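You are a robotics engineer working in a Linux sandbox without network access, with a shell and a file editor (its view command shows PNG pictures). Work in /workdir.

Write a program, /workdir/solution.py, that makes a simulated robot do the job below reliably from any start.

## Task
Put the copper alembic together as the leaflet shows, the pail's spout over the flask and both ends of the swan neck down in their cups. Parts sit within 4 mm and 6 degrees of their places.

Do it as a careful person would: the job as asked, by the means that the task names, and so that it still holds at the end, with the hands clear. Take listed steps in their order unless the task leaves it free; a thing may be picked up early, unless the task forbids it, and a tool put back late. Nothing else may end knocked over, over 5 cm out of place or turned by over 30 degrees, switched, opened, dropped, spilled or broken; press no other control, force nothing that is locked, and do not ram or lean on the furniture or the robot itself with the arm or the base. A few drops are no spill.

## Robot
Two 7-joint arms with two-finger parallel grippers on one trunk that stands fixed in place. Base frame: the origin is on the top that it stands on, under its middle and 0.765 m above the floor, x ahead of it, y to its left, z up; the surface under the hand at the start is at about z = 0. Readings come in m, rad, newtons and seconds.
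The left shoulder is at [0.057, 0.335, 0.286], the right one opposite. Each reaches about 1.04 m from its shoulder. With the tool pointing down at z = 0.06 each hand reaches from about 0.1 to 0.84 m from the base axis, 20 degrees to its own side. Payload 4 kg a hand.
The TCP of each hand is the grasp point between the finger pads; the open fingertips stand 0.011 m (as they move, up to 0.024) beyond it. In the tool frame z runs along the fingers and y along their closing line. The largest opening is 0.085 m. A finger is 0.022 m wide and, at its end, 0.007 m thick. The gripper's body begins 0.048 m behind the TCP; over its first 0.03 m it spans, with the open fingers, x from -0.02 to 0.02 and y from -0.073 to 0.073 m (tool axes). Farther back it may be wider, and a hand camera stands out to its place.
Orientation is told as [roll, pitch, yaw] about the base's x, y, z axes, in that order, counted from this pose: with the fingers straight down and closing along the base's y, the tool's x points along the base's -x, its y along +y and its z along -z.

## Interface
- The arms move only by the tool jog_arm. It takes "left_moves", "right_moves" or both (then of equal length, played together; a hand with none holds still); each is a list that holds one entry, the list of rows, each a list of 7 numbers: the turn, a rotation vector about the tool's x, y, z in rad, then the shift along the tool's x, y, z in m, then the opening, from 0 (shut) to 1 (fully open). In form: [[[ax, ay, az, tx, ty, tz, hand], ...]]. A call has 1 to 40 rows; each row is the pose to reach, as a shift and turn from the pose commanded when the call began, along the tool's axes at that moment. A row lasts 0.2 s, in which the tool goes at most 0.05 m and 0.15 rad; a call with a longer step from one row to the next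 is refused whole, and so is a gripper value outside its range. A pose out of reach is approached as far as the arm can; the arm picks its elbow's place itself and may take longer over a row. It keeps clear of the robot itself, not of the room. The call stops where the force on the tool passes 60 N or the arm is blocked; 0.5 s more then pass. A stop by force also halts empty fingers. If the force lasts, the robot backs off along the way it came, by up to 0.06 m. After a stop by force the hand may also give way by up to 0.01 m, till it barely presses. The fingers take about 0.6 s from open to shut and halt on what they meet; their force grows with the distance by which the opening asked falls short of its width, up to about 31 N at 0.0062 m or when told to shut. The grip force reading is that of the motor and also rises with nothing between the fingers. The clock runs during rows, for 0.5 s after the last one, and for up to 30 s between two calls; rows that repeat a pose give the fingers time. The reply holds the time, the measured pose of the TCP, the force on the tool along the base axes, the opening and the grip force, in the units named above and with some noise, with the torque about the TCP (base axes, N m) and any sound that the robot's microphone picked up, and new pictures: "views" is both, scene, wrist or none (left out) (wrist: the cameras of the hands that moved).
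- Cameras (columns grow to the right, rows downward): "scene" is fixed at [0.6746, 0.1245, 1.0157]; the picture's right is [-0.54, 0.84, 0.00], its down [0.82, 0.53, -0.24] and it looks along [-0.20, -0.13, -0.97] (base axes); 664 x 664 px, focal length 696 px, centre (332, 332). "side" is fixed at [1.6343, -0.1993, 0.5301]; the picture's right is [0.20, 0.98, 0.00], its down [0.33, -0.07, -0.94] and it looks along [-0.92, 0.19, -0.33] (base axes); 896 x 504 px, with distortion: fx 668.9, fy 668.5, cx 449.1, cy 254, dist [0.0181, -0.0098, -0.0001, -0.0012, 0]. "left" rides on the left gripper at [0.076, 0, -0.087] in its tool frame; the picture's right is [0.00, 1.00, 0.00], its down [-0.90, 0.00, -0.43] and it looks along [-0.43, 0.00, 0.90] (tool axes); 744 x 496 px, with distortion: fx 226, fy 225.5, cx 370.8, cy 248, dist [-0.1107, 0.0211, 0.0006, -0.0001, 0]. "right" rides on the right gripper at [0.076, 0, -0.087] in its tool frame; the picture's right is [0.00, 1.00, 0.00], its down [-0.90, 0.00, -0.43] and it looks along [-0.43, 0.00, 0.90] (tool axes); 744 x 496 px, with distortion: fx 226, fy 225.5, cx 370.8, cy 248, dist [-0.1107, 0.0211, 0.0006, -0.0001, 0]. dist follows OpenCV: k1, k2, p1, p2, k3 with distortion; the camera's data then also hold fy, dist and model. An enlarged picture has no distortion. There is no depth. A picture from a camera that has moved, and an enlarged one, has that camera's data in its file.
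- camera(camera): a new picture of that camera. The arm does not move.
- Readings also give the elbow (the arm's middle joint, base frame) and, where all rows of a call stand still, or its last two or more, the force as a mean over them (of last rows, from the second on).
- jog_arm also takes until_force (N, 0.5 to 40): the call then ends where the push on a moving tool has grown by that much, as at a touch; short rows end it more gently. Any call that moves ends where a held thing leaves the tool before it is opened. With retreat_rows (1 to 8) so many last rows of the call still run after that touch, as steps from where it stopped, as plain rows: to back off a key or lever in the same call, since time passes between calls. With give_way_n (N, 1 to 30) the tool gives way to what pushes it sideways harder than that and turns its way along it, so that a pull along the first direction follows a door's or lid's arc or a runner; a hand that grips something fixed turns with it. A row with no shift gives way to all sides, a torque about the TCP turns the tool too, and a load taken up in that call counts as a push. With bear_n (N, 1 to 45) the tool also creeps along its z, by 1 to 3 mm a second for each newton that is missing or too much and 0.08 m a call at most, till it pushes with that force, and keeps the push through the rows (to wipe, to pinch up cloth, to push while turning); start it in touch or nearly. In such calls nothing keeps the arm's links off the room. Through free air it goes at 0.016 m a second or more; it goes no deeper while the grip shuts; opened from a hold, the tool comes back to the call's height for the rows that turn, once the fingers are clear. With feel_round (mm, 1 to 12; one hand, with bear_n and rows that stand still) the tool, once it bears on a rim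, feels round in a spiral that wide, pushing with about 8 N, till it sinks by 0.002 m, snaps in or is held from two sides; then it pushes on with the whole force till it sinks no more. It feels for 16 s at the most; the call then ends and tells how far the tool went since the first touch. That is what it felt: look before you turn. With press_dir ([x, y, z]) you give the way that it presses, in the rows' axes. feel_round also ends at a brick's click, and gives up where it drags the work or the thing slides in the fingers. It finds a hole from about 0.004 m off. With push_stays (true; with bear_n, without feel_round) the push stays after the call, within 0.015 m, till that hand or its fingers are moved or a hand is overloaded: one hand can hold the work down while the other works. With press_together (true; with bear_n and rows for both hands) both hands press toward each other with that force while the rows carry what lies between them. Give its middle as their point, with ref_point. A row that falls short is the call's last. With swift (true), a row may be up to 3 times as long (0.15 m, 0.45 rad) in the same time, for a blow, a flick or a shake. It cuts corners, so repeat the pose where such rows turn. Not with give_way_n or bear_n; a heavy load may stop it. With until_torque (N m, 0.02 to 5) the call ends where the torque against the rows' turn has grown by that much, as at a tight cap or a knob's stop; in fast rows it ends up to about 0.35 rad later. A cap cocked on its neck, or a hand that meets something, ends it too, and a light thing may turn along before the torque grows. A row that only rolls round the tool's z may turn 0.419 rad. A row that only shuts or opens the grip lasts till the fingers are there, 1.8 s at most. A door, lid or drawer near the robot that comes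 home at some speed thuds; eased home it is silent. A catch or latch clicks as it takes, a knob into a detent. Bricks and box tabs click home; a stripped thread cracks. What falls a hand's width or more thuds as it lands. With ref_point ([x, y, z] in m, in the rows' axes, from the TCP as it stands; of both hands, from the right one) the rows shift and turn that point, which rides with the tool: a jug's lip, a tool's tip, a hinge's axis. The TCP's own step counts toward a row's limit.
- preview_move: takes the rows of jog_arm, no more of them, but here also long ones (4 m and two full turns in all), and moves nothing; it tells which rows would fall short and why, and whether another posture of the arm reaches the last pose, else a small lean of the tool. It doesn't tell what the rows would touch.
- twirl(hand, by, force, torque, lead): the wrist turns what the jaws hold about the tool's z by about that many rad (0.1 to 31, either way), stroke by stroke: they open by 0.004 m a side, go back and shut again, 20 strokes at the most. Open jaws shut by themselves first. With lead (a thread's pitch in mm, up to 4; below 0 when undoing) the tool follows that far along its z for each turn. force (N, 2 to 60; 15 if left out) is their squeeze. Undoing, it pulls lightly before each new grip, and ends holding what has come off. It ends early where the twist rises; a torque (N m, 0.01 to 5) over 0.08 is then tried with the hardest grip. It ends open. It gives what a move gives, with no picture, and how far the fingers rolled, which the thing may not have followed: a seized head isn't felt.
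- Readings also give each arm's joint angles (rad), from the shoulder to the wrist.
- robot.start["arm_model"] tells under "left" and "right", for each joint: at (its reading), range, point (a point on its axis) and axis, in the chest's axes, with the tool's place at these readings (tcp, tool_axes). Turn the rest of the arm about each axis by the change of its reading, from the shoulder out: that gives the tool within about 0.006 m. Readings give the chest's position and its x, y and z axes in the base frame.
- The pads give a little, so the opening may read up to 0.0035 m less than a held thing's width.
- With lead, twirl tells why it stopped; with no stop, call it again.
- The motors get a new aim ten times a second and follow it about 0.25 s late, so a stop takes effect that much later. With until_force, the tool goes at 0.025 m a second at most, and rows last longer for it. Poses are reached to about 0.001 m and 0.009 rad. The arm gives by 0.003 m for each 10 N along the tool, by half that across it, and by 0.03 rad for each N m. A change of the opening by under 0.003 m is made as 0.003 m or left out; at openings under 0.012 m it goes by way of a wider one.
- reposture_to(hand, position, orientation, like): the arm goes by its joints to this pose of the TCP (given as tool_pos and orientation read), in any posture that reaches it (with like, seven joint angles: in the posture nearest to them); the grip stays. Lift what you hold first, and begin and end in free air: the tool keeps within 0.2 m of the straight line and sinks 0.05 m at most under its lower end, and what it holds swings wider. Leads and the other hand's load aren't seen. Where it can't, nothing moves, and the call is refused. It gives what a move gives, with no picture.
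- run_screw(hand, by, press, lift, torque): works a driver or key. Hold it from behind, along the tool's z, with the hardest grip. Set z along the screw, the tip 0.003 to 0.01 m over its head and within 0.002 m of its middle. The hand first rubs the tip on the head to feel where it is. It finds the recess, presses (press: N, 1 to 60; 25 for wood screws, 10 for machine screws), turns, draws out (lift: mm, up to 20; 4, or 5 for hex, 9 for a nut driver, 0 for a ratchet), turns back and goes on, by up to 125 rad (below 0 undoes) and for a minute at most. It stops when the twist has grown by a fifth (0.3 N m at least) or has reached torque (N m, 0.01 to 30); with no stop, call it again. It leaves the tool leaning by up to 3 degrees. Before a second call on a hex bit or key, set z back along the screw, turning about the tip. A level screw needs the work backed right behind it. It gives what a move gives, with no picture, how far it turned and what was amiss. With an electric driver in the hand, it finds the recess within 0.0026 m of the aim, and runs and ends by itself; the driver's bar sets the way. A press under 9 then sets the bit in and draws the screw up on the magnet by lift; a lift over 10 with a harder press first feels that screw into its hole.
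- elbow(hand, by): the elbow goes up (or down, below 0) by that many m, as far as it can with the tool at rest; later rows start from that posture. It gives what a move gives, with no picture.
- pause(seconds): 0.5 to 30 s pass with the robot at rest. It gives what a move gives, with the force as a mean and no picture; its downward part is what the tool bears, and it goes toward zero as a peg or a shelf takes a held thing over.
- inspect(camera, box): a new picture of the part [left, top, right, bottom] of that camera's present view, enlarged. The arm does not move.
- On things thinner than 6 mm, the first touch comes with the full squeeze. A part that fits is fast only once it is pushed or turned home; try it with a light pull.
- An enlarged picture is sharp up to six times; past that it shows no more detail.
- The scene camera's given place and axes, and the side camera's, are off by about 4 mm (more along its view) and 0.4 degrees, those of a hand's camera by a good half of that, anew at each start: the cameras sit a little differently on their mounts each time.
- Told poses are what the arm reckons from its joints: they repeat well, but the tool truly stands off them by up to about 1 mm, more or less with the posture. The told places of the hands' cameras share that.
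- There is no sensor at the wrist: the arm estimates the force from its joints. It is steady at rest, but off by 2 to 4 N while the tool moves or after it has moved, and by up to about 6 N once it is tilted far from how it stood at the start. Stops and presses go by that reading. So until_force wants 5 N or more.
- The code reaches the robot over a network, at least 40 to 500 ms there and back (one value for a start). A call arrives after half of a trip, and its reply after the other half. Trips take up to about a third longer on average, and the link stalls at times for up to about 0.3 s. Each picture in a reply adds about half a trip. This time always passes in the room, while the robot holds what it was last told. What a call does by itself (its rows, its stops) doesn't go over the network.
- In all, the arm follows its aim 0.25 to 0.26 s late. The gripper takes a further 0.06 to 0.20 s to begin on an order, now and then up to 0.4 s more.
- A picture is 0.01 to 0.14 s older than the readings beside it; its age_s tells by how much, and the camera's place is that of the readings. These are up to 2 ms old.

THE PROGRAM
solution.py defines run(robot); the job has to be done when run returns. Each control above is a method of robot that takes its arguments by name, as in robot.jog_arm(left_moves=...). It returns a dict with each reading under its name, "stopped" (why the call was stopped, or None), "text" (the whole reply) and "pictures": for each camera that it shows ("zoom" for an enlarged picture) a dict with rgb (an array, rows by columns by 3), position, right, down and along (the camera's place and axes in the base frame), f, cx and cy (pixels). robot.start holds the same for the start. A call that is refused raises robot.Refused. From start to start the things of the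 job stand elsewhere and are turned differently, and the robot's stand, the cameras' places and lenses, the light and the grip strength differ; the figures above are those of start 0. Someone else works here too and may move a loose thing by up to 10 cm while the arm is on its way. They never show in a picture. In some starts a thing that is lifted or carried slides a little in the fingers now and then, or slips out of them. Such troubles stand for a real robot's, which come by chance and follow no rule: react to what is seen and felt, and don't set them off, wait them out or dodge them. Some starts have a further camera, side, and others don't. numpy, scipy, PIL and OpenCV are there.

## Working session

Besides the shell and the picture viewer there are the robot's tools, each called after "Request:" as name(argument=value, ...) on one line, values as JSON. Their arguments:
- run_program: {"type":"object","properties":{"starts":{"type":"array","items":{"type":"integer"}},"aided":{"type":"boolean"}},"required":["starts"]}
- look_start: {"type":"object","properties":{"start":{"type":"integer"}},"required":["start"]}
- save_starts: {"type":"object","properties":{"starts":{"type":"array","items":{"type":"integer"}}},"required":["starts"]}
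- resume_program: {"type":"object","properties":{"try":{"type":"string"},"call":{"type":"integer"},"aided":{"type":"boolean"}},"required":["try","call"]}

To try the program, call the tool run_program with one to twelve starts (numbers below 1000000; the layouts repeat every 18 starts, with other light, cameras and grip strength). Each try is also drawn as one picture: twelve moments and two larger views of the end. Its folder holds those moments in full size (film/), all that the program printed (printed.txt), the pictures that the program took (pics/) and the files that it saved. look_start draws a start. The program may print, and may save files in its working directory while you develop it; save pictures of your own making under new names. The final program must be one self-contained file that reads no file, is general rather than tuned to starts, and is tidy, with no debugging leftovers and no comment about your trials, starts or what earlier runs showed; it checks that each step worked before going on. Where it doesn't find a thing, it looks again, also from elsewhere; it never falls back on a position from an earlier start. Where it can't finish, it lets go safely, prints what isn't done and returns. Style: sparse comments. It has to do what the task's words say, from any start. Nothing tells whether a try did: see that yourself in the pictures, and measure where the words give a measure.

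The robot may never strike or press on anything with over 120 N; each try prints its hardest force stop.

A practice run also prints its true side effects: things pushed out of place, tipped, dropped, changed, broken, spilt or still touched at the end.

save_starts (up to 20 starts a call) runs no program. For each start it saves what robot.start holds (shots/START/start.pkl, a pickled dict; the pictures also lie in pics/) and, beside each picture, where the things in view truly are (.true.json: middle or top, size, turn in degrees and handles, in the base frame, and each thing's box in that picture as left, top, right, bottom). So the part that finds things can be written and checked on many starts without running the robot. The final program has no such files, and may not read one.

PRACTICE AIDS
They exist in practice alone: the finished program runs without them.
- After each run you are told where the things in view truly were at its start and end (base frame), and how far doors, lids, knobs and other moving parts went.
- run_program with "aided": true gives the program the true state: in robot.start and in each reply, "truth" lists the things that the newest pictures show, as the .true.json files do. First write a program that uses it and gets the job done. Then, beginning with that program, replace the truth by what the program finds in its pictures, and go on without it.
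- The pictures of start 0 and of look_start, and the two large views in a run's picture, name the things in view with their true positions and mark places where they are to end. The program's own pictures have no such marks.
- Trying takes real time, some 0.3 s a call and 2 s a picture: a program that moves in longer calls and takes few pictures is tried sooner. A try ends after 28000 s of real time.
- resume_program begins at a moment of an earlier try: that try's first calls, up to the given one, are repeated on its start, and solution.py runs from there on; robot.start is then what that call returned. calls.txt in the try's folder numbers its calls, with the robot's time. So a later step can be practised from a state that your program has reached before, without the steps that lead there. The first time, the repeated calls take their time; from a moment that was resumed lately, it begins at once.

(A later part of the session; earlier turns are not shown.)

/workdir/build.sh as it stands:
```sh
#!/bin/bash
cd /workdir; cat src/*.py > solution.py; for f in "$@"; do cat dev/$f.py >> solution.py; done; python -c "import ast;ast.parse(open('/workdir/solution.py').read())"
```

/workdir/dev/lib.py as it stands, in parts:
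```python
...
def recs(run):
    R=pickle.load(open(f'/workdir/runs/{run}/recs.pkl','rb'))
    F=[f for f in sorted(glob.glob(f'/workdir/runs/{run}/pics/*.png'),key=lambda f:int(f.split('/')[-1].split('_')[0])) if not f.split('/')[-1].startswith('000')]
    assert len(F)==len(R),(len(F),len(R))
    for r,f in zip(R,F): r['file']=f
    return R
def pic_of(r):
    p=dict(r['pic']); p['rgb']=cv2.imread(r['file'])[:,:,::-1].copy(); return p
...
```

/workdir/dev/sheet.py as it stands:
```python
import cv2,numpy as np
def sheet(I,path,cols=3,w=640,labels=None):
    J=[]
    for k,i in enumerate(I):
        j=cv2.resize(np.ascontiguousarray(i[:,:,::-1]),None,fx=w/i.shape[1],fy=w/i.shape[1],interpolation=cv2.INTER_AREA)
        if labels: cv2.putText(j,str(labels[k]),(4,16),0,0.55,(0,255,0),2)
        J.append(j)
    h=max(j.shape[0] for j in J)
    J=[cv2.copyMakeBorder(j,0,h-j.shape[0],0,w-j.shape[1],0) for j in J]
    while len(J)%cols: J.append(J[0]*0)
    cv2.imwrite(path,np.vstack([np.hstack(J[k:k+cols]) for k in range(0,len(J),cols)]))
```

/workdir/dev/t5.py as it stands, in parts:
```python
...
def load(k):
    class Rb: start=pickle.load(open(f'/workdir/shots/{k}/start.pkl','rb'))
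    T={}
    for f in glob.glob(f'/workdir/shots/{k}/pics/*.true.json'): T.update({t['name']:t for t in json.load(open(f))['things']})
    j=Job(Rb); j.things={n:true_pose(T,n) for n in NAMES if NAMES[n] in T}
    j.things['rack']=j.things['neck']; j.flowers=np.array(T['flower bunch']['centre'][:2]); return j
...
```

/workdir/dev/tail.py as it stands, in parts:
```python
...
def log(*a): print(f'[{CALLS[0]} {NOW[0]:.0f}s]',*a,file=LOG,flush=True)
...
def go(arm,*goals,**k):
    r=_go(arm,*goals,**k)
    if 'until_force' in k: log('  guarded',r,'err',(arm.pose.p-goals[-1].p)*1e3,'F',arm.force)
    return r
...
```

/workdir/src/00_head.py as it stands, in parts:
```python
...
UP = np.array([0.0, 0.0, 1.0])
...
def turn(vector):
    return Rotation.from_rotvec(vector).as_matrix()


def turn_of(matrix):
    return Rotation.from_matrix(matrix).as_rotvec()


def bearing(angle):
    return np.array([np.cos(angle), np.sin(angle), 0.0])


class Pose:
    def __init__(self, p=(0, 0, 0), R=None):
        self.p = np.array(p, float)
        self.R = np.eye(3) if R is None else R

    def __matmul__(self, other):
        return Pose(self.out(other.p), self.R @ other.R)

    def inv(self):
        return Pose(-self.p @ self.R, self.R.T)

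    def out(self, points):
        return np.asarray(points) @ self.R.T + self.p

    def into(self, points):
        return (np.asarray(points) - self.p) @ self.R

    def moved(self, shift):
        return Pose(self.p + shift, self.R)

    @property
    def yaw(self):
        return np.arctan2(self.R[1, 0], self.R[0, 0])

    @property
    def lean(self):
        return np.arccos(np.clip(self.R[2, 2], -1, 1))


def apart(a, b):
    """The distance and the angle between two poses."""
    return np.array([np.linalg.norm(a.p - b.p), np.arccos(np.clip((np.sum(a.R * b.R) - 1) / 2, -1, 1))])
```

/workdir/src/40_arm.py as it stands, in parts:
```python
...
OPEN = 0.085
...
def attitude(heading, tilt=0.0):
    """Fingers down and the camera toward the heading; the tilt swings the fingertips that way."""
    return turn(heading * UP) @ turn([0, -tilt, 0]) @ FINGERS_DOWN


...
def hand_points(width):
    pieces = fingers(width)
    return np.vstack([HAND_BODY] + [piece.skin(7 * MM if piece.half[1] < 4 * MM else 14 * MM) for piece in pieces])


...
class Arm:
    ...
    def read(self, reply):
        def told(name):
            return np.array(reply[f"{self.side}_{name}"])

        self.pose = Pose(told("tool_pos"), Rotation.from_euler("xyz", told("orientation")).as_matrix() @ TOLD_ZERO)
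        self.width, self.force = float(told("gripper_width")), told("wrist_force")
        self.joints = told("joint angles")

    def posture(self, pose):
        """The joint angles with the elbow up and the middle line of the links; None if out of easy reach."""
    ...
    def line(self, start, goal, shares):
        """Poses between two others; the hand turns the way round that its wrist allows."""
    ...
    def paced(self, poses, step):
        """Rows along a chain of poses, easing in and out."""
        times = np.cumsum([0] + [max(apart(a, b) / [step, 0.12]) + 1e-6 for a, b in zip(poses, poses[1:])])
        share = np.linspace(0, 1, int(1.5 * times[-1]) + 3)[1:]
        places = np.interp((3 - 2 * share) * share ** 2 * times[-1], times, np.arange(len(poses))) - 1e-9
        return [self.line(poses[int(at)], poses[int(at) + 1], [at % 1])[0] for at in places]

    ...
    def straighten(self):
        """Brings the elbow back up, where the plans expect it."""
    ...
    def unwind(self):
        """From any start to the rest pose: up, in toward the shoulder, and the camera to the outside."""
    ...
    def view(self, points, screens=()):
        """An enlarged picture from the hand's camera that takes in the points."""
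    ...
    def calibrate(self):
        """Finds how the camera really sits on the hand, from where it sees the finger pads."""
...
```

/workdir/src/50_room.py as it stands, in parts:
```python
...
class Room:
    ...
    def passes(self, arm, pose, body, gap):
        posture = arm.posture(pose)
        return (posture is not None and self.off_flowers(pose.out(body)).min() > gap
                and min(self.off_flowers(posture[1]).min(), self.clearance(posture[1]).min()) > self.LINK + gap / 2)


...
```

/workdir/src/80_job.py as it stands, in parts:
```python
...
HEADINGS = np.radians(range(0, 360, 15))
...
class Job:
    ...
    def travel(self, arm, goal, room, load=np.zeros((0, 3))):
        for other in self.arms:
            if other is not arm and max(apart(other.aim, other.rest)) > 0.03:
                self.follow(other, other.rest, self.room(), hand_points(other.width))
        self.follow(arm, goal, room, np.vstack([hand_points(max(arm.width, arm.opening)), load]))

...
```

View /workdir/view/a.png

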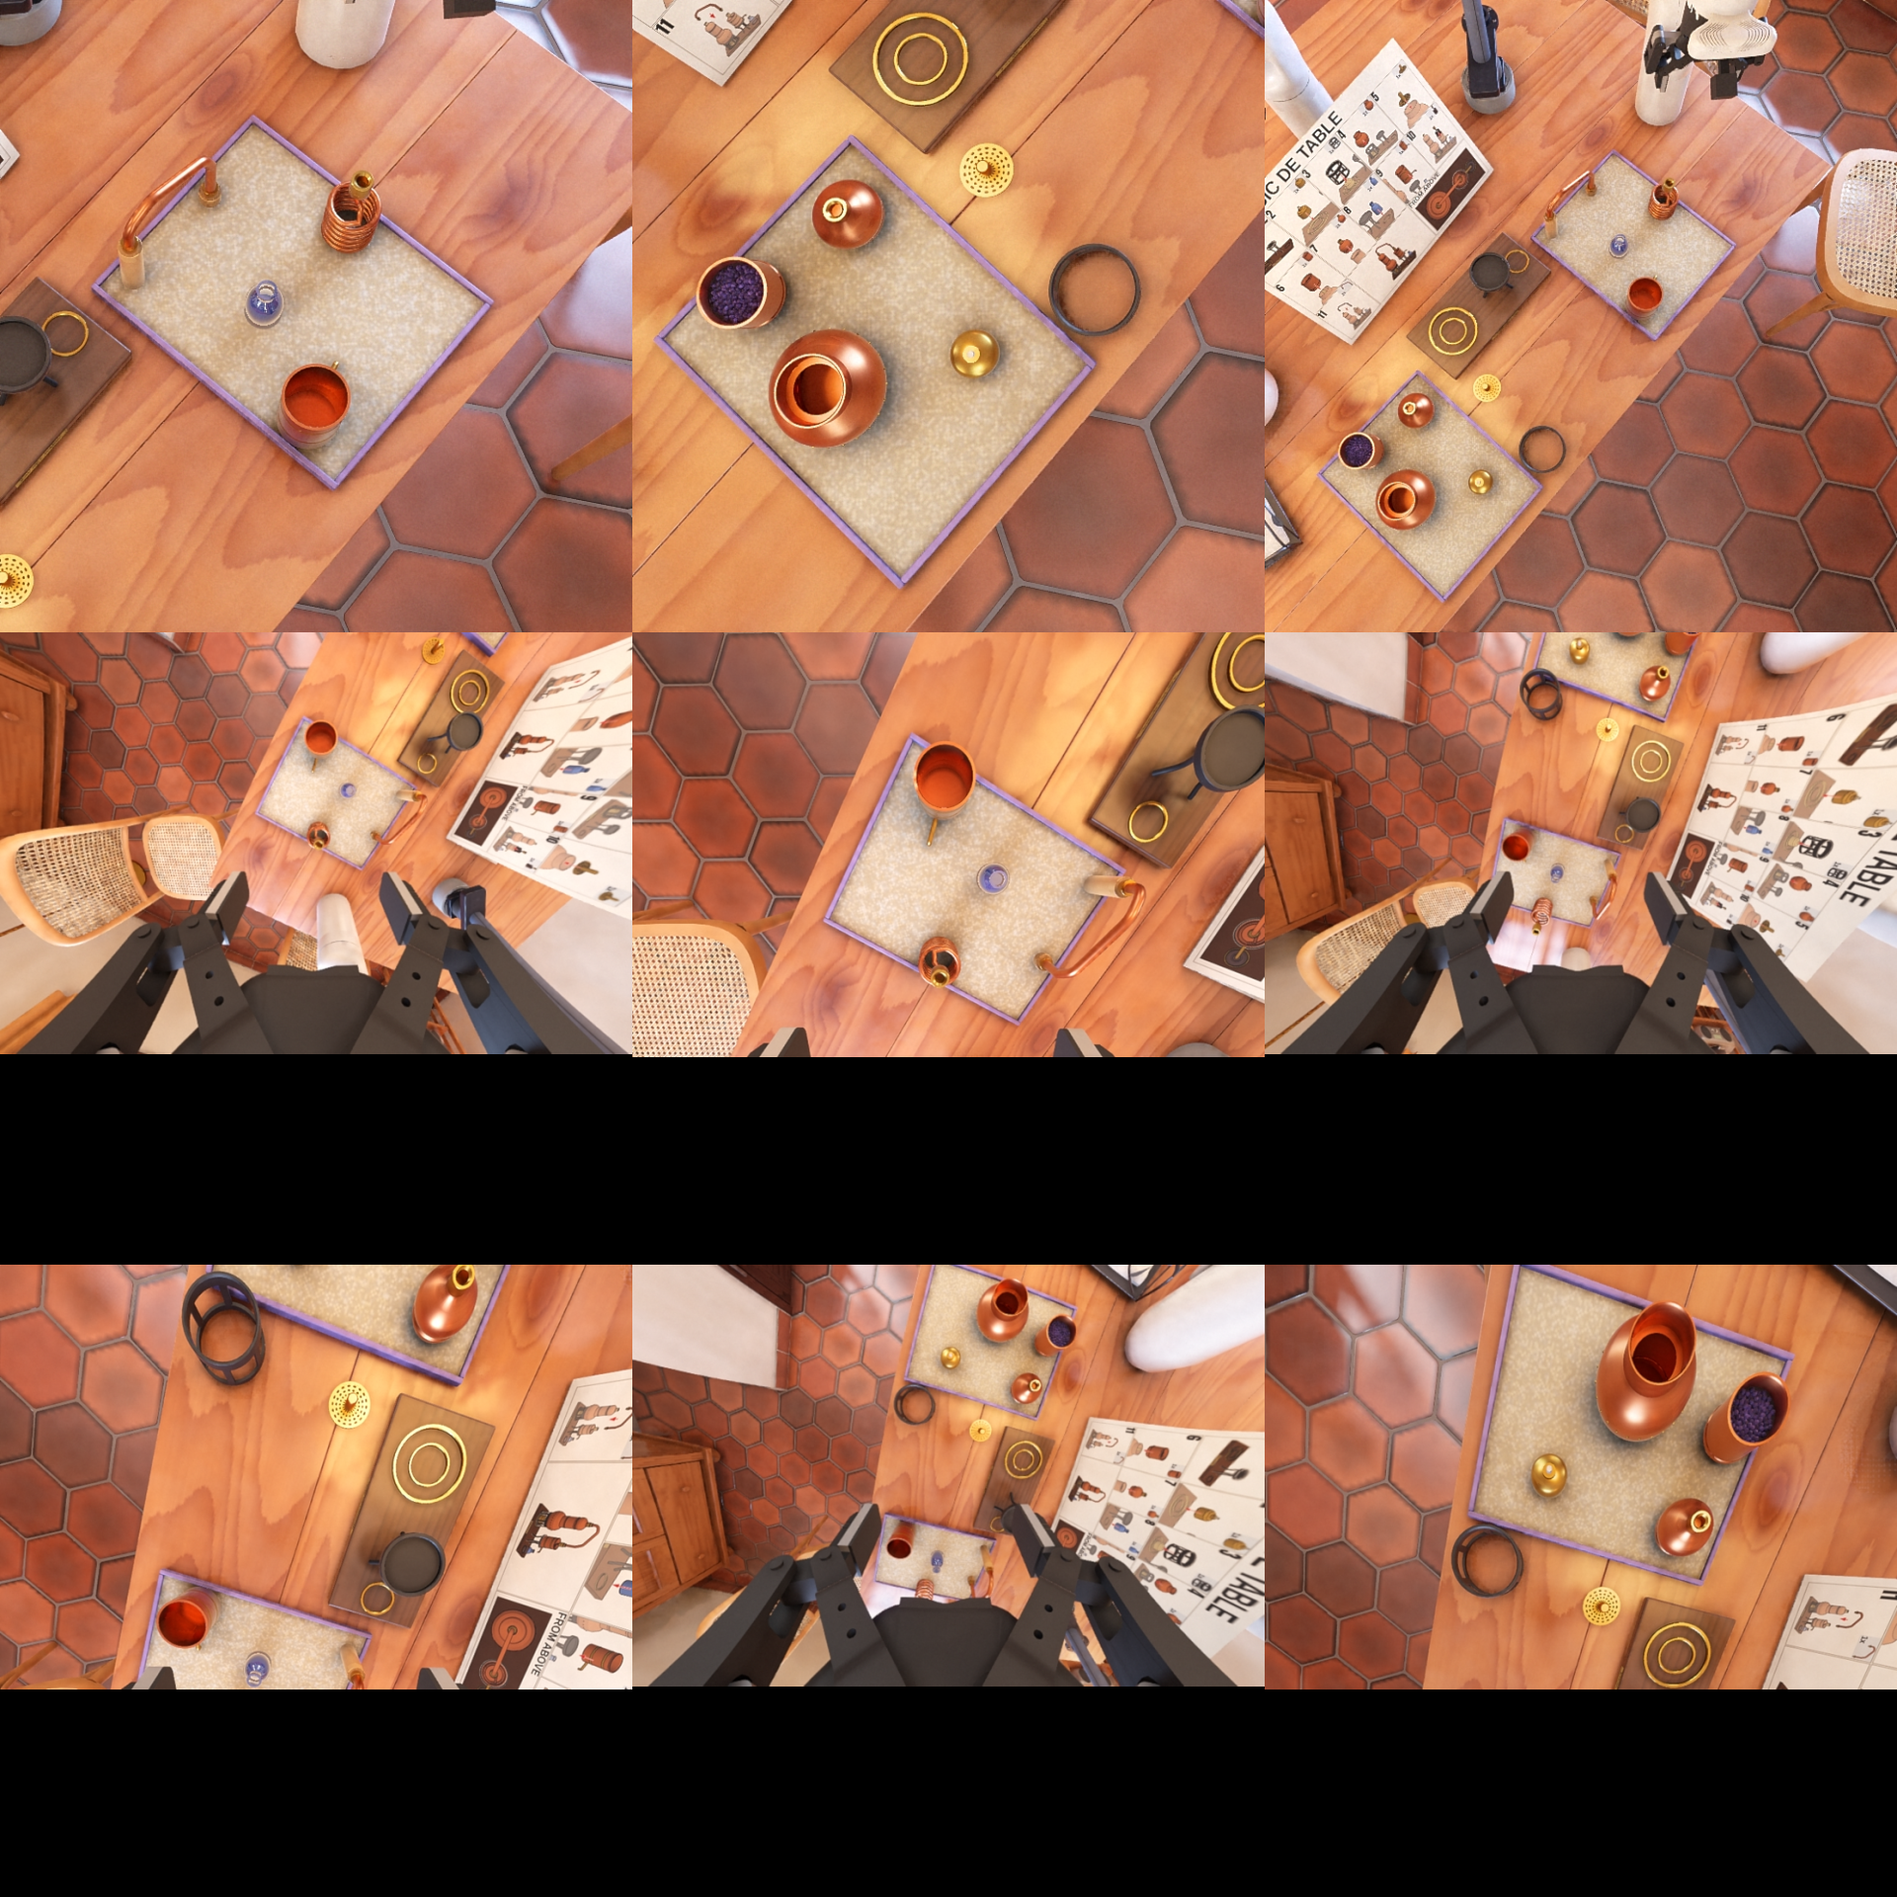

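```bash
cd /workdir; python - <<'E'
import glob,json,collections,numpy as np
A=collections.defaultdict(list)
for k in range(18):
    T={}
    for f in glob.glob(f'shots/{k}/pics/*.true.json'): T.update({t['name']:t for t in json.load(open(f))['things']})
    s=T['alembic stand']; a=np.radians(s['yaw']); R=np.array([[np.cos(a),np.sin(a)],[-np.sin(a),np.cos(a)]])
    for n,t in T.items():
        c=np.array(t.get('centre',t.get('top',[0,0,0])))
        A[n].append([*c[:3],*(R@(c[:2]-s['centre'][:2])),*t['size'],t['yaw']-s['yaw']])
for n,v in A.items():
    v=np.array(v); 
    if np.hypot(v[:,0]-0.5,v[:,1]).min()<1.3: print(n.ljust(20),len(v),' '.join('%s %.2f..%.2f'%(l,v[:,i].min(),v[:,i].max()) for i,l in enumerate(['x','y','z','u','v'])),'size',v[0,5:8])
E
```

```text
alembic stand        18 x 0.44..0.53 y -0.09..0.07 z 0.05..0.05 u 0.00..0.00 v 0.00..0.00 size [0.26  0.12  0.098]
spirit burner        18 x 0.60..0.90 y -0.15..0.14 z 0.02..0.03 u -0.34..-0.07 v -0.24..-0.11 size [0.04  0.04  0.039]
onion helmet         18 x 0.61..0.69 y -0.20..-0.05 z 0.04..0.04 u -0.21..-0.20 v -0.07..-0.00 size [0.06  0.06  0.068]
iron brazier ring    18 x 0.61..0.88 y -0.09..0.14 z 0.03..0.04 u -0.31..-0.07 v -0.28..-0.13 size [0.076 0.076 0.058]
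lavender column      18 x 0.64..0.76 y -0.30..0.05 z 0.03..0.04 u -0.33..-0.10 v -0.23..0.02 size [0.057 0.057 0.06 ]
copper boiler        18 x 0.73..0.83 y -0.21..-0.07 z 0.05..0.05 u -0.32..-0.31 v -0.17..-0.08 size [0.095 0.095 0.088]
swan neck            18 x 0.26..0.35 y 0.09..0.25 z 0.07..0.07 u 0.24..0.25 v -0.02..0.03 size [0.128 0.016 0.125]
brass sieve          18 x 0.59..0.87 y -0.13..0.17 z 0.01..0.02 u -0.30..-0.08 v -0.27..-0.11 size [0.048 0.048 0.029]
cooling coil         18 x 0.28..0.48 y 0.11..0.34 z 0.06..0.06 u 0.19..0.36 v -0.19..-0.06 size [0.051 0.051 0.105]
cooling pail         18 x 0.32..0.49 y 0.21..0.47 z 0.05..0.05 u 0.19..0.37 v -0.26..-0.15 size [0.09  0.058 0.075]
blue glass flask     18 x 0.27..0.49 y 0.16..0.38 z 0.04..0.04 u 0.20..0.38 v -0.22..-0.06 size [0.036 0.036 0.056]
alembic leaflet      17 x 0.26..0.36 y -0.26..-0.09 z 0.13..0.13 u -0.02..0.03 v 0.19..0.27 size [0.42  0.193 0.265]
flower bunch         18 x 0.57..0.64 y -0.49..-0.35 z 0.25..0.25 u -0.40..-0.37 v 0.16..0.24 size [0.321 0.229 0.497]
alembic part tray    18 x 0.34..0.80 y -0.18..0.35 z 0.01..0.04 u -0.28..0.29 v -0.15..-0.09 size [0.24  0.3   0.086]
flower jug           17 x 0.60..0.67 y -0.49..-0.35 z 0.10..0.10 u -0.41..-0.39 v 0.14..0.23 size [0.179 0.133 0.201]
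teapot lid           1 x 0.71..0.71 y -0.69..-0.69 z 0.15..0.15 u -0.70..-0.70 v 0.38..0.38 size [0.092 0.092 0.048]
teapot               1 x 0.71..0.71 y -0.69..-0.69 z 0.07..0.07 u -0.70..-0.70 v 0.37..0.37 size [0.271 0.15  0.125]
```

```bash
cd /workdir; cat > dev/v3.py <<'E'
from lib import *
I=[];L=[]
for k in (0,1,3,4,5,7,9,11,14):
    s=pickle.load(open(f'/workdir/shots/{k}/start.pkl','rb'))['pictures']
    if 'side' in s: I.append(s['side']['rgb']); L.append(k)
print(L)
sheet(I[:4],'/workdir/view/a.png',cols=2,w=800,labels=L)
E
python dev/v3.py
```

```text
[0, 1, 3, 4, 5, 7, 9, 11, 14]
```

View /workdir/view/a.png

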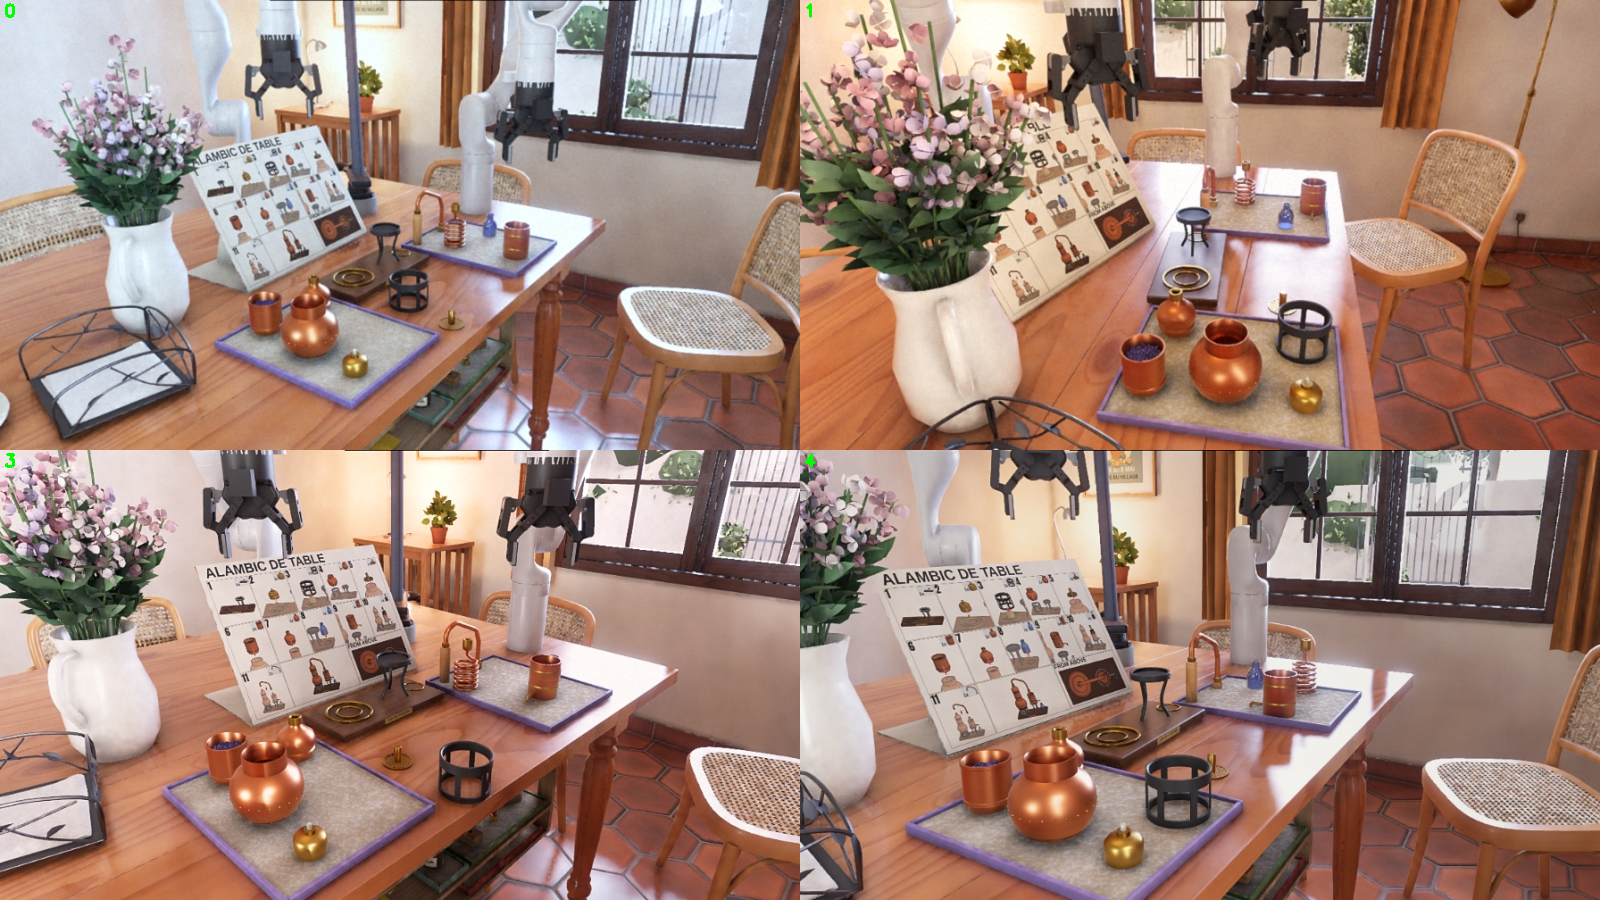

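```bash
cd /workdir; cat > dev/collect.py <<'E'

def look(self, spot, radius=0.23, height=0.42, swing=0.0):
    room = self.room()
    for back in np.arange(0, 0.5, 0.04):
        for arm in sorted(self.arms, key=lambda arm: apart(arm.aim, arm.rest)[0] < 0.03):
            heading = np.arctan2(*(spot - arm.shoulder)[1::-1]) + swing
            R = attitude(heading, 0.1 + np.arctan2(back, height))
            tool = Pose(spot - back * bearing(heading) + height * UP - R @ arm.lens.p, R)
            if room.passes(arm, tool, hand_points(OPEN), 0.05):
                self.travel(arm, tool, room)
                log('look',arm.side,spot,back)
                arm.robot.camera(camera=arm.side)
                return arm.view(spot + radius * np.array([bearing(a) for a in HEADINGS]))
def assemble(self):
    for arm in self.arms:
        arm.unwind(); arm.calibrate()
    TAG[0]='flowers'
    l,r=self.arms; robot=l.robot
    robot.camera(camera='scene')
    r.go(Pose((0.34,-0.25,0.42),attitude(0,0.55))); robot.camera(camera='right'); r.go(r.rest)
    l.go(Pose((0.42,0.04,0.42),attitude(-1.0,0.85))); l.straighten(); robot.camera(camera='left')
    self.flowers=np.array(TRUTH['flower bunch']['centre'][:2])
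    TAG[0]='survey'
    for spot in ((0.34,0.31,0),(0.44,0.16,0),(0.56,0.06,0),(0.68,-0.02,0),(0.77,-0.14,0)):
        look(self,np.array(spot))
Job.assemble=assemble
E
./build.sh tail collect; python - <<'E'
import sys; sys.path.insert(0,'/workdir/dev')
from t5 import *
j=load(0); l,r=j.arms
print(r.posture(Pose((0.34,-0.25,0.42),attitude(0,0.55)))[0], l.posture(Pose((0.42,0.04,0.42),attitude(-1.0,0.85)))[0])
E
```

```text
[ 0.6  -0.42  0.    1.95  0.32  1.16 -0.66] [ 0.38 -0.12  0.    1.95 -0.73  0.71  1.04]
```

Request:
run_program(starts=[18,19,20,21,22,23,24,25,26], aided=true)

```text
start 18: the program ran to its end; ended at 57 s after 34 calls; force stops 0; side effects: none; picture: runs/011_start18/film.png
truly, at the start (base frame, m): alembic stand middle [0.459, -0.029, 0.049], turned 134.0 degrees; spirit burner middle [0.832, -0.115, 0.028], turned 134.0 degrees; onion helmet middle [0.608, -0.163, 0.042], turned 134.0 degrees; iron brazier ring middle [0.607, 0.017, 0.029], turned -163.0 degrees; lavender column middle [0.668, -0.251, 0.038], turned 134.0 degrees; copper boiler middle [0.75, -0.179, 0.052], turned 134.0 degrees; swan neck middle [0.274, 0.141, 0.075], turned 134.0 degrees; brass sieve middle [0.702, 0.076, 0.015], turned -84.0 degrees; cooling coil middle [0.338, 0.187, 0.061], turned 111.0 degrees; cooling pail middle [0.418, 0.312, 0.046], turned 152.0 degrees; blue glass flask middle [0.292, 0.291, 0.036], turned -31.0 degrees; alembic leaflet middle [0.279, -0.218, 0.133], turned 137.0 degrees; flower bunch middle [0.57, -0.456, 0.254], turned 45.0 degrees; alembic part tray middle [0.344, 0.249, 0.043], turned 134.0 degrees; flower jug middle [0.598, -0.458, 0.101], turned -5.0 degrees; alembic part tray middle [0.725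, -0.148, 0.007], turned 134.0 degrees
truly, at the end (base frame, m): alembic stand middle [0.459, -0.029, 0.049], turned 134.0 degrees; spirit burner middle [0.832, -0.115, 0.028], turned 134.0 degrees; onion helmet middle [0.608, -0.163, 0.042], turned 134.0 degrees; iron brazier ring middle [0.607, 0.017, 0.029], turned -163.0 degrees; lavender column middle [0.668, -0.251, 0.038], turned 134.0 degrees; copper boiler middle [0.75, -0.179, 0.052], turned 134.0 degrees; swan neck middle [0.274, 0.141, 0.075], turned 134.0 degrees; brass sieve middle [0.702, 0.076, 0.015], turned -84.0 degrees; cooling coil middle [0.338, 0.187, 0.061], turned 111.0 degrees; cooling pail middle [0.418, 0.312, 0.046], turned 152.0 degrees; blue glass flask middle [0.292, 0.291, 0.036], turned -31.0 degrees; alembic part tray middle [0.725, -0.148, 0.007], turned 134.0 degrees; flower bunch middle [0.57, -0.456, 0.254], turned 45.0 degrees; alembic part tray middle [0.344, 0.249, 0.043], turned 134.0 degrees; flower jug middle [0.598, -0.458, 0.101], turned -5.0 degrees; wire napkin holder middle [0.788, -0.477, 0.046], turned 31.0 degrees

start 19: the program ran to its end; ended at 15 s after 8 calls; force stops 0; side effects: none; picture: runs/011_start19/film.png
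truly, at the start (base frame, m): alembic stand middle [0.49, -0.068, 0.049], turned 139.0 degrees; spirit burner middle [0.867, -0.15, 0.028], turned 134.0 degrees; onion helmet middle [0.643, -0.199, 0.042], turned 134.0 degrees; iron brazier ring middle [0.787, -0.074, 0.037], turned 134.0 degrees; lavender column middle [0.72, -0.298, 0.038], turned 71.0 degrees; copper boiler middle [0.786, -0.214, 0.052], turned 134.0 degrees; swan neck middle [0.31, 0.105, 0.075], turned 134.0 degrees; brass sieve middle [0.686, -0.016, 0.015], turned 9.0 degrees; cooling coil middle [0.299, 0.223, 0.061], turned -85.0 degrees; cooling pail middle [0.449, 0.303, 0.046], turned -45.0 degrees; blue glass flask middle [0.465, 0.202, 0.036], turned -150.0 degrees; flower bunch middle [0.606, -0.491, 0.254], turned 45.0 degrees; alembic part tray middle [0.379, 0.213, 0.043], turned 134.0 degrees; flower jug middle [0.633, -0.493, 0.101], turned -5.0 degrees; teapot lid middle [0.71, -0.831, 0.146], turned 45.0 degrees
truly, at the end (base frame, m): alembic stand middle [0.49, -0.068, 0.049], turned 139.0 degrees; spirit burner middle [0.867, -0.15, 0.028], turned 134.0 degrees; onion helmet middle [0.643, -0.199, 0.042], turned 134.0 degrees; iron brazier ring middle [0.787, -0.074, 0.037], turned 134.0 degrees; lavender column middle [0.72, -0.298, 0.038], turned 71.0 degrees; copper boiler middle [0.786, -0.214, 0.052], turned 134.0 degrees; swan neck middle [0.31, 0.105, 0.075], turned 134.0 degrees; brass sieve middle [0.686, -0.016, 0.015], turned 9.0 degrees; cooling coil middle [0.299, 0.223, 0.061], turned -85.0 degrees; cooling pail middle [0.449, 0.303, 0.046], turned -45.0 degrees; blue glass flask middle [0.465, 0.202, 0.036], turned -150.0 degrees; flower bunch middle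 [0.606, -0.491, 0.254], turned 45.0 degrees; flower jug middle [0.633, -0.493, 0.101], turned -5.0 degrees; alembic part tray middle [0.379, 0.213, 0.043], turned 134.0 degrees; teapot lid middle [0.71, -0.831, 0.146], turned 45.0 degrees
EXC     return self._answer()
           ~~~~~~~~~~~~^^
Refused: row 3 steps farther than a row can; nothing moved

start 20: the program ran to its end; ended at 15 s after 8 calls; force stops 0; side effects: none; picture: runs/011_start20/film.png
truly, at the start (base frame, m): alembic stand middle [0.44, -0.042, 0.049], turned 135.0 degrees; spirit burner middle [0.749, -0.055, 0.028], turned -175.0 degrees; onion helmet middle [0.623, -0.156, 0.042], turned 133.0 degrees; iron brazier ring middle [0.707, 0.053, 0.029], turned -149.0 degrees; lavender column middle [0.682, -0.244, 0.038], turned 133.0 degrees; copper boiler middle [0.765, -0.174, 0.052], turned 133.0 degrees; swan neck middle [0.276, 0.139, 0.075], turned 134.0 degrees; brass sieve middle [0.591, -0.039, 0.015], turned 126.0 degrees; cooling coil middle [0.283, 0.308, 0.061], turned -32.0 degrees; cooling pail middle [0.454, 0.257, 0.046], turned 147.0 degrees; blue glass flask middle [0.358, 0.218, 0.036], turned 154.0 degrees; flower bunch middle [0.57, -0.456, 0.254], turned 45.0 degrees; alembic part tray middle [0.345, 0.247, 0.043], turned 134.0 degrees; flower jug middle [0.598, -0.458, 0.101], turned -5.0 degrees; teapot lid middle [0.675, -0.796, 0.146], turned 45.0 degrees; teapot middle [0.68, -0.791, 0.074], turned 41.0 degrees
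truly, at the end (base frame, m): alembic stand middle [0.44, -0.042, 0.049], turned 135.0 degrees; spirit burner middle [0.749, -0.055, 0.028], turned -175.0 degrees; onion helmet middle [0.623, -0.156, 0.042], turned 133.0 degrees; iron brazier ring middle [0.707, 0.053, 0.029], turned -149.0 degrees; lavender column middle [0.682, -0.244, 0.038], turned 133.0 degrees; copper boiler middle [0.765, -0.174, 0.052], turned 133.0 degrees; swan neck middle [0.276, 0.139, 0.075], turned 134.0 degrees; brass sieve middle [0.591, -0.039, 0.015], turned 126.0 degrees; cooling coil middle [0.283, 0.308, 0.061], turned -32.0 degrees; cooling pail middle [0.454, 0.257, 0.046], turned 147.0 degrees; blue glass flask middle [0.358, 0.218, 0.036], turned 154.0 degrees; flower bunch middle [0.57, -0.456, 0.254], turned 45.0 degrees; flower jug middle [0.598, -0.458, 0.101], turned -5.0 degrees; teapot lid middle [0.675, -0.796, 0.146], turned 45.0 degrees; alembic part tray middle [0.345, 0.247, 0.043], turned 134.0 degrees; teapot middle [0.68, -0.791, 0.074], turned 41.0 degrees
EXC     return self._answer()
           ~~~~~~~~~~~~^^
Refused: row 3 steps farther than a row can; nothing moved

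start 21: the program ran to its end; ended at 85 s after 34 calls; force stops 0; side effects: none; picture: runs/011_start21/film.png
truly, at the start (base frame, m): alembic stand middle [0.44, -0.04, 0.049], turned 135.0 degrees; spirit burner middle [0.839, -0.104, 0.028], turned 135.0 degrees; onion helmet middle [0.616, -0.159, 0.042], turned 135.0 degrees; iron brazier ring middle [0.7, 0.096, 0.029], turned -83.0 degrees; lavender column middle [0.679, -0.244, 0.038], turned 135.0 degrees; copper boiler middle [0.759, -0.17, 0.052], turned 135.0 degrees; swan neck middle [0.274, 0.141, 0.075], turned 134.0 degrees; brass sieve middle [0.627, 0.0, 0.015], turned 14.0 degrees; cooling coil middle [0.346, 0.141, 0.061], turned 45.0 degrees; cooling pail middle [0.394, 0.279, 0.046], turned -45.0 degrees; blue glass flask middle [0.31, 0.329, 0.036], turned 115.0 degrees; alembic leaflet middle [0.296, -0.17, 0.133], turned 134.0 degrees; alembic part tray middle [0.344, 0.249, 0.043], turned 134.0 degrees; flower bunch middle [0.57, -0.456, 0.254], turned 45.0 degrees; flower jug middle [0.598, -0.458, 0.101], turned -5.0 degrees; alembic part tray middle [0.733, -0.14, 0.007], turned 135.0 degrees
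truly, at the end (base frame, m): alembic stand middle [0.44, -0.04, 0.049], turned 135.0 degrees; spirit burner middle [0.839, -0.104, 0.028], turned 135.0 degrees; onion helmet middle [0.616, -0.159, 0.042], turned 135.0 degrees; iron brazier ring middle [0.7, 0.096, 0.029], turned -83.0 degrees; lavender column middle [0.679, -0.244, 0.038], turned 135.0 degrees; copper boiler middle [0.759, -0.17, 0.052], turned 135.0 degrees; swan neck middle [0.274, 0.141, 0.075], turned 134.0 degrees; brass sieve middle [0.627, 0.0, 0.015], turned 14.0 degrees; cooling coil middle [0.346, 0.141, 0.061], turned 45.0 degrees; cooling pail middle [0.394, 0.279, 0.046], turned -45.0 degrees; blue glass flask middle [0.31, 0.329, 0.036], turned 115.0 degrees; alembic part tray middle [0.733, -0.14, 0.007], turned 135.0 degrees; flower bunch middle [0.57, -0.456, 0.254], turned 45.0 degrees; alembic part tray middle [0.344, 0.249, 0.043], turned 134.0 degrees; flower jug middle [0.598, -0.458, 0.101], turned -5.0 degrees; wire napkin holder middle [0.788, -0.477, 0.046], turned 31.0 degrees

start 22: the program ran to its end; ended at 76 s after 34 calls; force stops 0; side effects: none; picture: runs/011_start22/film.png
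truly, at the start (base frame, m): alembic stand middle [0.526, -0.036, 0.049], turned 137.0 degrees; spirit burner middle [0.902, -0.115, 0.028], turned 134.0 degrees; onion helmet middle [0.678, -0.163, 0.042], turned 134.0 degrees; iron brazier ring middle [0.823, -0.039, 0.037], turned 134.0 degrees; lavender column middle [0.739, -0.251, 0.038], turned 134.0 degrees; copper boiler middle [0.821, -0.179, 0.052], turned 134.0 degrees; swan neck middle [0.349, 0.132, 0.075], turned 137.0 degrees; brass sieve middle [0.705, 0.037, 0.015], turned -88.0 degrees; cooling coil middle [0.378, 0.331, 0.061], turned -59.0 degrees; cooling pail middle [0.495, 0.212, 0.046], turned -141.0 degrees; blue glass flask middle [0.33, 0.246, 0.036], turned 29.0 degrees; alembic leaflet middle [0.337, -0.22, 0.133], turned 130.0 degrees; alembic part tray middle [0.413, 0.244, 0.043], turned 137.0 degrees; flower bunch middle [0.641, -0.456, 0.254], turned 45.0 degrees; flower jug middle [0.668, -0.458, 0.101], turned -5.0 degrees
truly, at the end (base frame, m): alembic stand middle [0.526, -0.036, 0.049], turned 137.0 degrees; spirit burner middle [0.902, -0.115, 0.028], turned 134.0 degrees; onion helmet middle [0.678, -0.163, 0.042], turned 134.0 degrees; iron brazier ring middle [0.823, -0.039, 0.037], turned 134.0 degrees; lavender column middle [0.739, -0.251, 0.038], turned 134.0 degrees; copper boiler middle [0.821, -0.179, 0.052], turned 134.0 degrees; swan neck middle [0.349, 0.132, 0.075], turned 137.0 degrees; brass sieve middle [0.705, 0.037, 0.015], turned -88.0 degrees; cooling coil middle [0.378, 0.331, 0.061], turned -59.0 degrees; cooling pail middle [0.495, 0.212, 0.046], turned -141.0 degrees; blue glass flask middle [0.33, 0.246, 0.036], turned 29.0 degrees; flower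 bunch middle [0.641, -0.456, 0.254], turned 45.0 degrees; alembic part tray middle [0.795, -0.148, 0.007], turned 134.0 degrees; flower jug middle [0.668, -0.458, 0.101], turned -5.0 degrees; alembic part tray middle [0.413, 0.244, 0.043], turned 137.0 degrees; alembic leaflet middle [0.337, -0.22, 0.133], turned 130.0 degrees

start 23: the program ran to its end; ended at 62 s after 34 calls; force stops 0; side effects: none; picture: runs/011_start23/film.png
truly, at the start (base frame, m): alembic stand middle [0.511, -0.04, 0.049], turned 135.0 degrees; spirit burner middle [0.711, 0.032, 0.02], turned 54.0 degrees; onion helmet middle [0.678, -0.163, 0.042], turned 134.0 degrees; iron brazier ring middle [0.823, -0.039, 0.037], turned 134.0 degrees; lavender column middle [0.759, -0.257, 0.038], turned 64.0 degrees; copper boiler middle [0.821, -0.179, 0.052], turned 134.0 degrees; swan neck middle [0.345, 0.141, 0.075], turned 134.0 degrees; brass sieve middle [0.767, 0.089, 0.015], turned 171.0 degrees; cooling coil middle [0.334, 0.228, 0.061], turned -148.0 degrees; cooling pail middle [0.459, 0.293, 0.046], turned -57.0 degrees; blue glass flask middle [0.364, 0.323, 0.036], turned -104.0 degrees; alembic leaflet middle [0.358, -0.21, 0.133], turned 127.0 degrees; alembic part tray middle [0.414, 0.249, 0.043], turned 134.0 degrees; flower bunch middle [0.641, -0.456, 0.254], turned 45.0 degrees; flower jug middle [0.668, -0.458, 0.101], turned -5.0 degrees
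truly, at the end (base frame, m): alembic stand middle [0.511, -0.04, 0.049], turned 135.0 degrees; spirit burner middle [0.711, 0.032, 0.02], turned 54.0 degrees; onion helmet middle [0.678, -0.163, 0.042], turned 134.0 degrees; iron brazier ring middle [0.823, -0.039, 0.037], turned 134.0 degrees; lavender column middle [0.759, -0.257, 0.038], turned 64.0 degrees; copper boiler middle [0.821, -0.179, 0.052], turned 134.0 degrees; swan neck middle [0.345, 0.141, 0.075], turned 134.0 degrees; brass sieve middle [0.767, 0.089, 0.015], turned 171.0 degrees; cooling coil middle [0.334, 0.228, 0.061], turned -148.0 degrees; cooling pail middle [0.459, 0.293, 0.046], turned -57.0 degrees; blue glass flask middle [0.364, 0.323, 0.036], turned -104.0 degrees; flower bunch middle [0.641, -0.456, 0.254], turned 45.0 degrees; alembic part tray middle [0.795, -0.148, 0.007], turned 134.0 degrees; flower jug middle [0.668, -0.458, 0.101], turned -5.0 degrees; alembic part tray middle [0.414, 0.249, 0.043], turned 134.0 degrees; alembic leaflet middle [0.358, -0.21, 0.133], turned 127.0 degrees

start 24: the program ran to its end; ended at 65 s after 34 calls; force stops 0; side effects: none; picture: runs/011_start24/film.png
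truly, at the start (base frame, m): alembic stand middle [0.475, -0.075, 0.049], turned 135.0 degrees; spirit burner middle [0.699, 0.023, 0.02], turned 150.0 degrees; onion helmet middle [0.655, -0.193, 0.042], turned 136.0 degrees; iron brazier ring middle [0.795, -0.064, 0.037], turned 136.0 degrees; lavender column middle [0.644, -0.052, 0.03], turned -54.0 degrees; copper boiler middle [0.798, -0.204, 0.052], turned 136.0 degrees; swan neck middle [0.31, 0.105, 0.075], turned 134.0 degrees; brass sieve middle [0.843, -0.126, 0.023], turned -133.0 degrees; cooling coil middle [0.394, 0.107, 0.061], turned 42.0 degrees; cooling pail middle [0.425, 0.286, 0.046], turned 76.0 degrees; blue glass flask middle [0.487, 0.22, 0.036], turned -60.0 degrees; alembic leaflet middle [0.282, -0.253, 0.133], turned 146.0 degrees; alembic part tray middle [0.379, 0.213, 0.043], turned 134.0 degrees; flower bunch middle [0.606, -0.491, 0.254], turned 45.0 degrees; flower jug middle [0.633, -0.493, 0.101], turned -5.0 degrees
truly, at the end (base frame, m): alembic stand middle [0.475, -0.075, 0.049], turned 135.0 degrees; spirit burner middle [0.699, 0.023, 0.02], turned 150.0 degrees; onion helmet middle [0.655, -0.193, 0.042], turned 136.0 degrees; iron brazier ring middle [0.795, -0.064, 0.037], turned 136.0 degrees; lavender column middle [0.644, -0.052, 0.03], turned -54.0 degrees; copper boiler middle [0.798, -0.204, 0.052], turned 136.0 degrees; swan neck middle [0.31, 0.105, 0.075], turned 134.0 degrees; brass sieve middle [0.843, -0.126, 0.023], turned -133.0 degrees; cooling coil middle [0.394, 0.107, 0.061], turned 42.0 degrees; cooling pail middle [0.425, 0.286, 0.046], turned 76.0 degrees; blue glass flask middle [0.487, 0.22, 0.036], turned -60.0 degrees; alembic part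 tray middle [0.771, -0.174, 0.007], turned 136.0 degrees; flower bunch middle [0.606, -0.491, 0.254], turned 45.0 degrees; alembic part tray middle [0.379, 0.213, 0.043], turned 134.0 degrees; flower jug middle [0.633, -0.493, 0.101], turned -5.0 degrees

start 25: the program ran to its end; ended at 62 s after 34 calls; force stops 0; side effects: none; picture: runs/011_start25/film.png
truly, at the start (base frame, m): alembic stand middle [0.471, -0.008, 0.049], turned 135.0 degrees; spirit burner middle [0.716, -0.064, 0.028], turned -44.0 degrees; onion helmet middle [0.654, -0.121, 0.042], turned 135.0 degrees; iron brazier ring middle [0.796, 0.006, 0.037], turned 135.0 degrees; lavender column middle [0.699, -0.185, 0.038], turned 48.0 degrees; copper boiler middle [0.797, -0.134, 0.052], turned 135.0 degrees; swan neck middle [0.31, 0.176, 0.075], turned 134.0 degrees; brass sieve middle [0.669, 0.056, 0.015], turned 93.0 degrees; cooling coil middle [0.398, 0.199, 0.061], turned 134.0 degrees; cooling pail middle [0.429, 0.323, 0.046], turned -128.0 degrees; blue glass flask middle [0.274, 0.296, 0.036], turned -77.0 degrees; flower bunch middle [0.606, -0.421, 0.254], turned 45.0 degrees; alembic leaflet middle [0.302, -0.173, 0.133], turned 141.0 degrees; flower jug middle [0.633, -0.423, 0.101], turned -5.0 degrees; alembic part tray middle [0.379, 0.284, 0.043], turned 134.0 degrees; alembic part tray middle [0.771, -0.104, 0.007], turned 135.0 degrees
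truly, at the end (base frame, m): alembic stand middle [0.471, -0.008, 0.049], turned 135.0 degrees; spirit burner middle [0.716, -0.064, 0.028], turned -44.0 degrees; onion helmet middle [0.654, -0.121, 0.042], turned 135.0 degrees; iron brazier ring middle [0.796, 0.006, 0.037], turned 135.0 degrees; lavender column middle [0.699, -0.185, 0.038], turned 48.0 degrees; copper boiler middle [0.797, -0.134, 0.052], turned 135.0 degrees; swan neck middle [0.31, 0.176, 0.075], turned 134.0 degrees; brass sieve middle [0.669, 0.056, 0.015], turned 93.0 degrees; cooling coil middle [0.398, 0.199, 0.061], turned 134.0 degrees; cooling pail middle [0.429, 0.323, 0.046], turned -128.0 degrees; blue glass flask middle [0.274, 0.296, 0.036], turned -77.0 degrees; flower bunch middle [0.606, -0.421, 0.254], turned 45.0 degrees; alembic part tray middle [0.771, -0.104, 0.007], turned 135.0 degrees; flower jug middle [0.633, -0.423, 0.101], turned -5.0 degrees; alembic part tray middle [0.379, 0.284, 0.043], turned 134.0 degrees; wire napkin holder middle [0.824, -0.442, 0.046], turned 31.0 degrees

start 26: the program ran to its end; ended at 15 s after 8 calls; force stops 0; side effects: none; picture: runs/011_start26/film.png
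truly, at the start (base frame, m): alembic stand middle [0.503, -0.051, 0.049], turned 131.0 degrees; spirit burner middle [0.649, -0.022, 0.02], turned 142.0 degrees; onion helmet middle [0.687, -0.161, 0.042], turned 134.0 degrees; iron brazier ring middle [0.831, -0.036, 0.037], turned 134.0 degrees; lavender column middle [0.748, -0.248, 0.038], turned 134.0 degrees; copper boiler middle [0.83, -0.176, 0.052], turned 134.0 degrees; swan neck middle [0.336, 0.139, 0.075], turned 134.0 degrees; brass sieve middle [0.748, -0.078, 0.023], turned 55.0 degrees; cooling coil middle [0.466, 0.216, 0.061], turned 137.0 degrees; cooling pail middle [0.405, 0.359, 0.046], turned 178.0 degrees; blue glass flask middle [0.317, 0.257, 0.036], turned -29.0 degrees; alembic part tray middle [0.404, 0.248, 0.043], turned 134.0 degrees; flower bunch middle [0.641, -0.456, 0.254], turned 45.0 degrees; flower jug middle [0.668, -0.458, 0.101], turned -5.0 degrees; teapot lid middle [0.746, -0.795, 0.146], turned 45.0 degrees; teapot middle [0.751, -0.791, 0.074], turned 41.0 degrees
truly, at the end (base frame, m): alembic stand middle [0.503, -0.051, 0.049], turned 131.0 degrees; spirit burner middle [0.649, -0.022, 0.02], turned 142.0 degrees; onion helmet middle [0.687, -0.161, 0.042], turned 134.0 degrees; iron brazier ring middle [0.831, -0.036, 0.037], turned 134.0 degrees; lavender column middle [0.748, -0.248, 0.038], turned 134.0 degrees; copper boiler middle [0.83, -0.176, 0.052], turned 134.0 degrees; swan neck middle [0.336, 0.139, 0.075], turned 134.0 degrees; brass sieve middle [0.748, -0.078, 0.023], turned 55.0 degrees; cooling coil middle [0.466, 0.216, 0.061], turned 137.0 degrees; cooling pail middle [0.405, 0.359, 0.046], turned 178.0 degrees; blue glass flask middle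 [0.317, 0.257, 0.036], turned -29.0 degrees; flower bunch middle [0.641, -0.456, 0.254], turned 45.0 degrees; alembic part tray middle [0.404, 0.248, 0.043], turned 134.0 degrees; flower jug middle [0.668, -0.458, 0.101], turned -5.0 degrees; teapot lid middle [0.746, -0.795, 0.146], turned 45.0 degrees
EXC     return self._answer()
           ~~~~~~~~~~~~^^
Refused: row 3 steps farther than a row can; nothing moved
```

```bash
cd /workdir; python - <<'E'
import re
p='src/40_arm.py'; s=open(p).read()
s=s.replace("return [self.line(poses[int(at)], poses[int(at) + 1], [at % 1])[0] for at in places]","return [poses[int(at)].toward(poses[int(at) + 1], at % 1) for at in places]")
open(p,'w').write(s)
p='src/00_head.py'; s=open(p).read()
s=s.replace('''    @property
    def yaw(self):''','''    def toward(self, other, share):
        return Pose(self.p + share * (other.p - self.p), turn(share * turn_of(other.R @ self.R.T)) @ self.R)

    @property
    def yaw(self):''')
open(p,'w').write(s)
E
./build.sh tail collect; cat runs/011_start18/log.txt | cut -c1-150
cat > dev/v2.py <<'E'
from lib import *
R=[r for r in recs(sys.argv[1]) if r['tag']=='flowers' or r['tag']=='survey' and r['pic']['kind']=='zoom' or r['tag']=='survey' and r['call']>30]
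for r in R: print(r['cam'],r['pic']['kind'],pic_of(r)['rgb'].shape,round(r['pic']['f']))
sheet([pic_of(r)['rgb'][:500] for r in R],'/workdir/view/a.png',cols=3,w=560)
E
python dev/v2.py 011_start22
```

```text
[5 11s]   straighten left [-0.71, -0.32, -0.5, 1.87, -0.16, 1.56, 0.23] -> [0.06, -0.27, -0.02, 1.88, -0.0, 1.53, -0.08]
[6 11s] calib left m0.98 s1.00 [ 2.1  1.3 -1.7] [ 1.9 -0.9 -1. ]
[11 24s]   straighten right [-0.71, -0.32, -0.51, 1.87, -0.15, 1.56, 0.22] -> [0.08, -0.27, -0.01, 1.88, -0.0, 1.53, -0.09]
[12 24s] calib right m0.99 s1.00 [-1.2 -3.1 -4.3] [-0.  -0.8 -0.2]
[19 37s] look left [0.3 0.3 0. ] 0.0
[22 40s] look left [0.4 0.2 0. ] 0.0
[25 43s] look left [0.6 0.1 0. ] 0.0
[28 45s] look left [ 0.7 -0.   0. ] 0.0
[32 57s] look right [ 0.8 -0.1  0. ] 0.0
[34 57s] END real 95 [] {'jog_arm': 56, 'reposture_to': 5, 'inspect': 14, 'camera': 19} cpu 2
scene scene (664, 664, 3) 577
right right (496, 744, 3) 226
left left (496, 744, 3) 226
left zoom (500, 744, 3) 355
left zoom (500, 744, 3) 358
left zoom (500, 744, 3) 356
left zoom (500, 744, 3) 356
right right (496, 744, 3) 226
right zoom (500, 744, 3) 361
```

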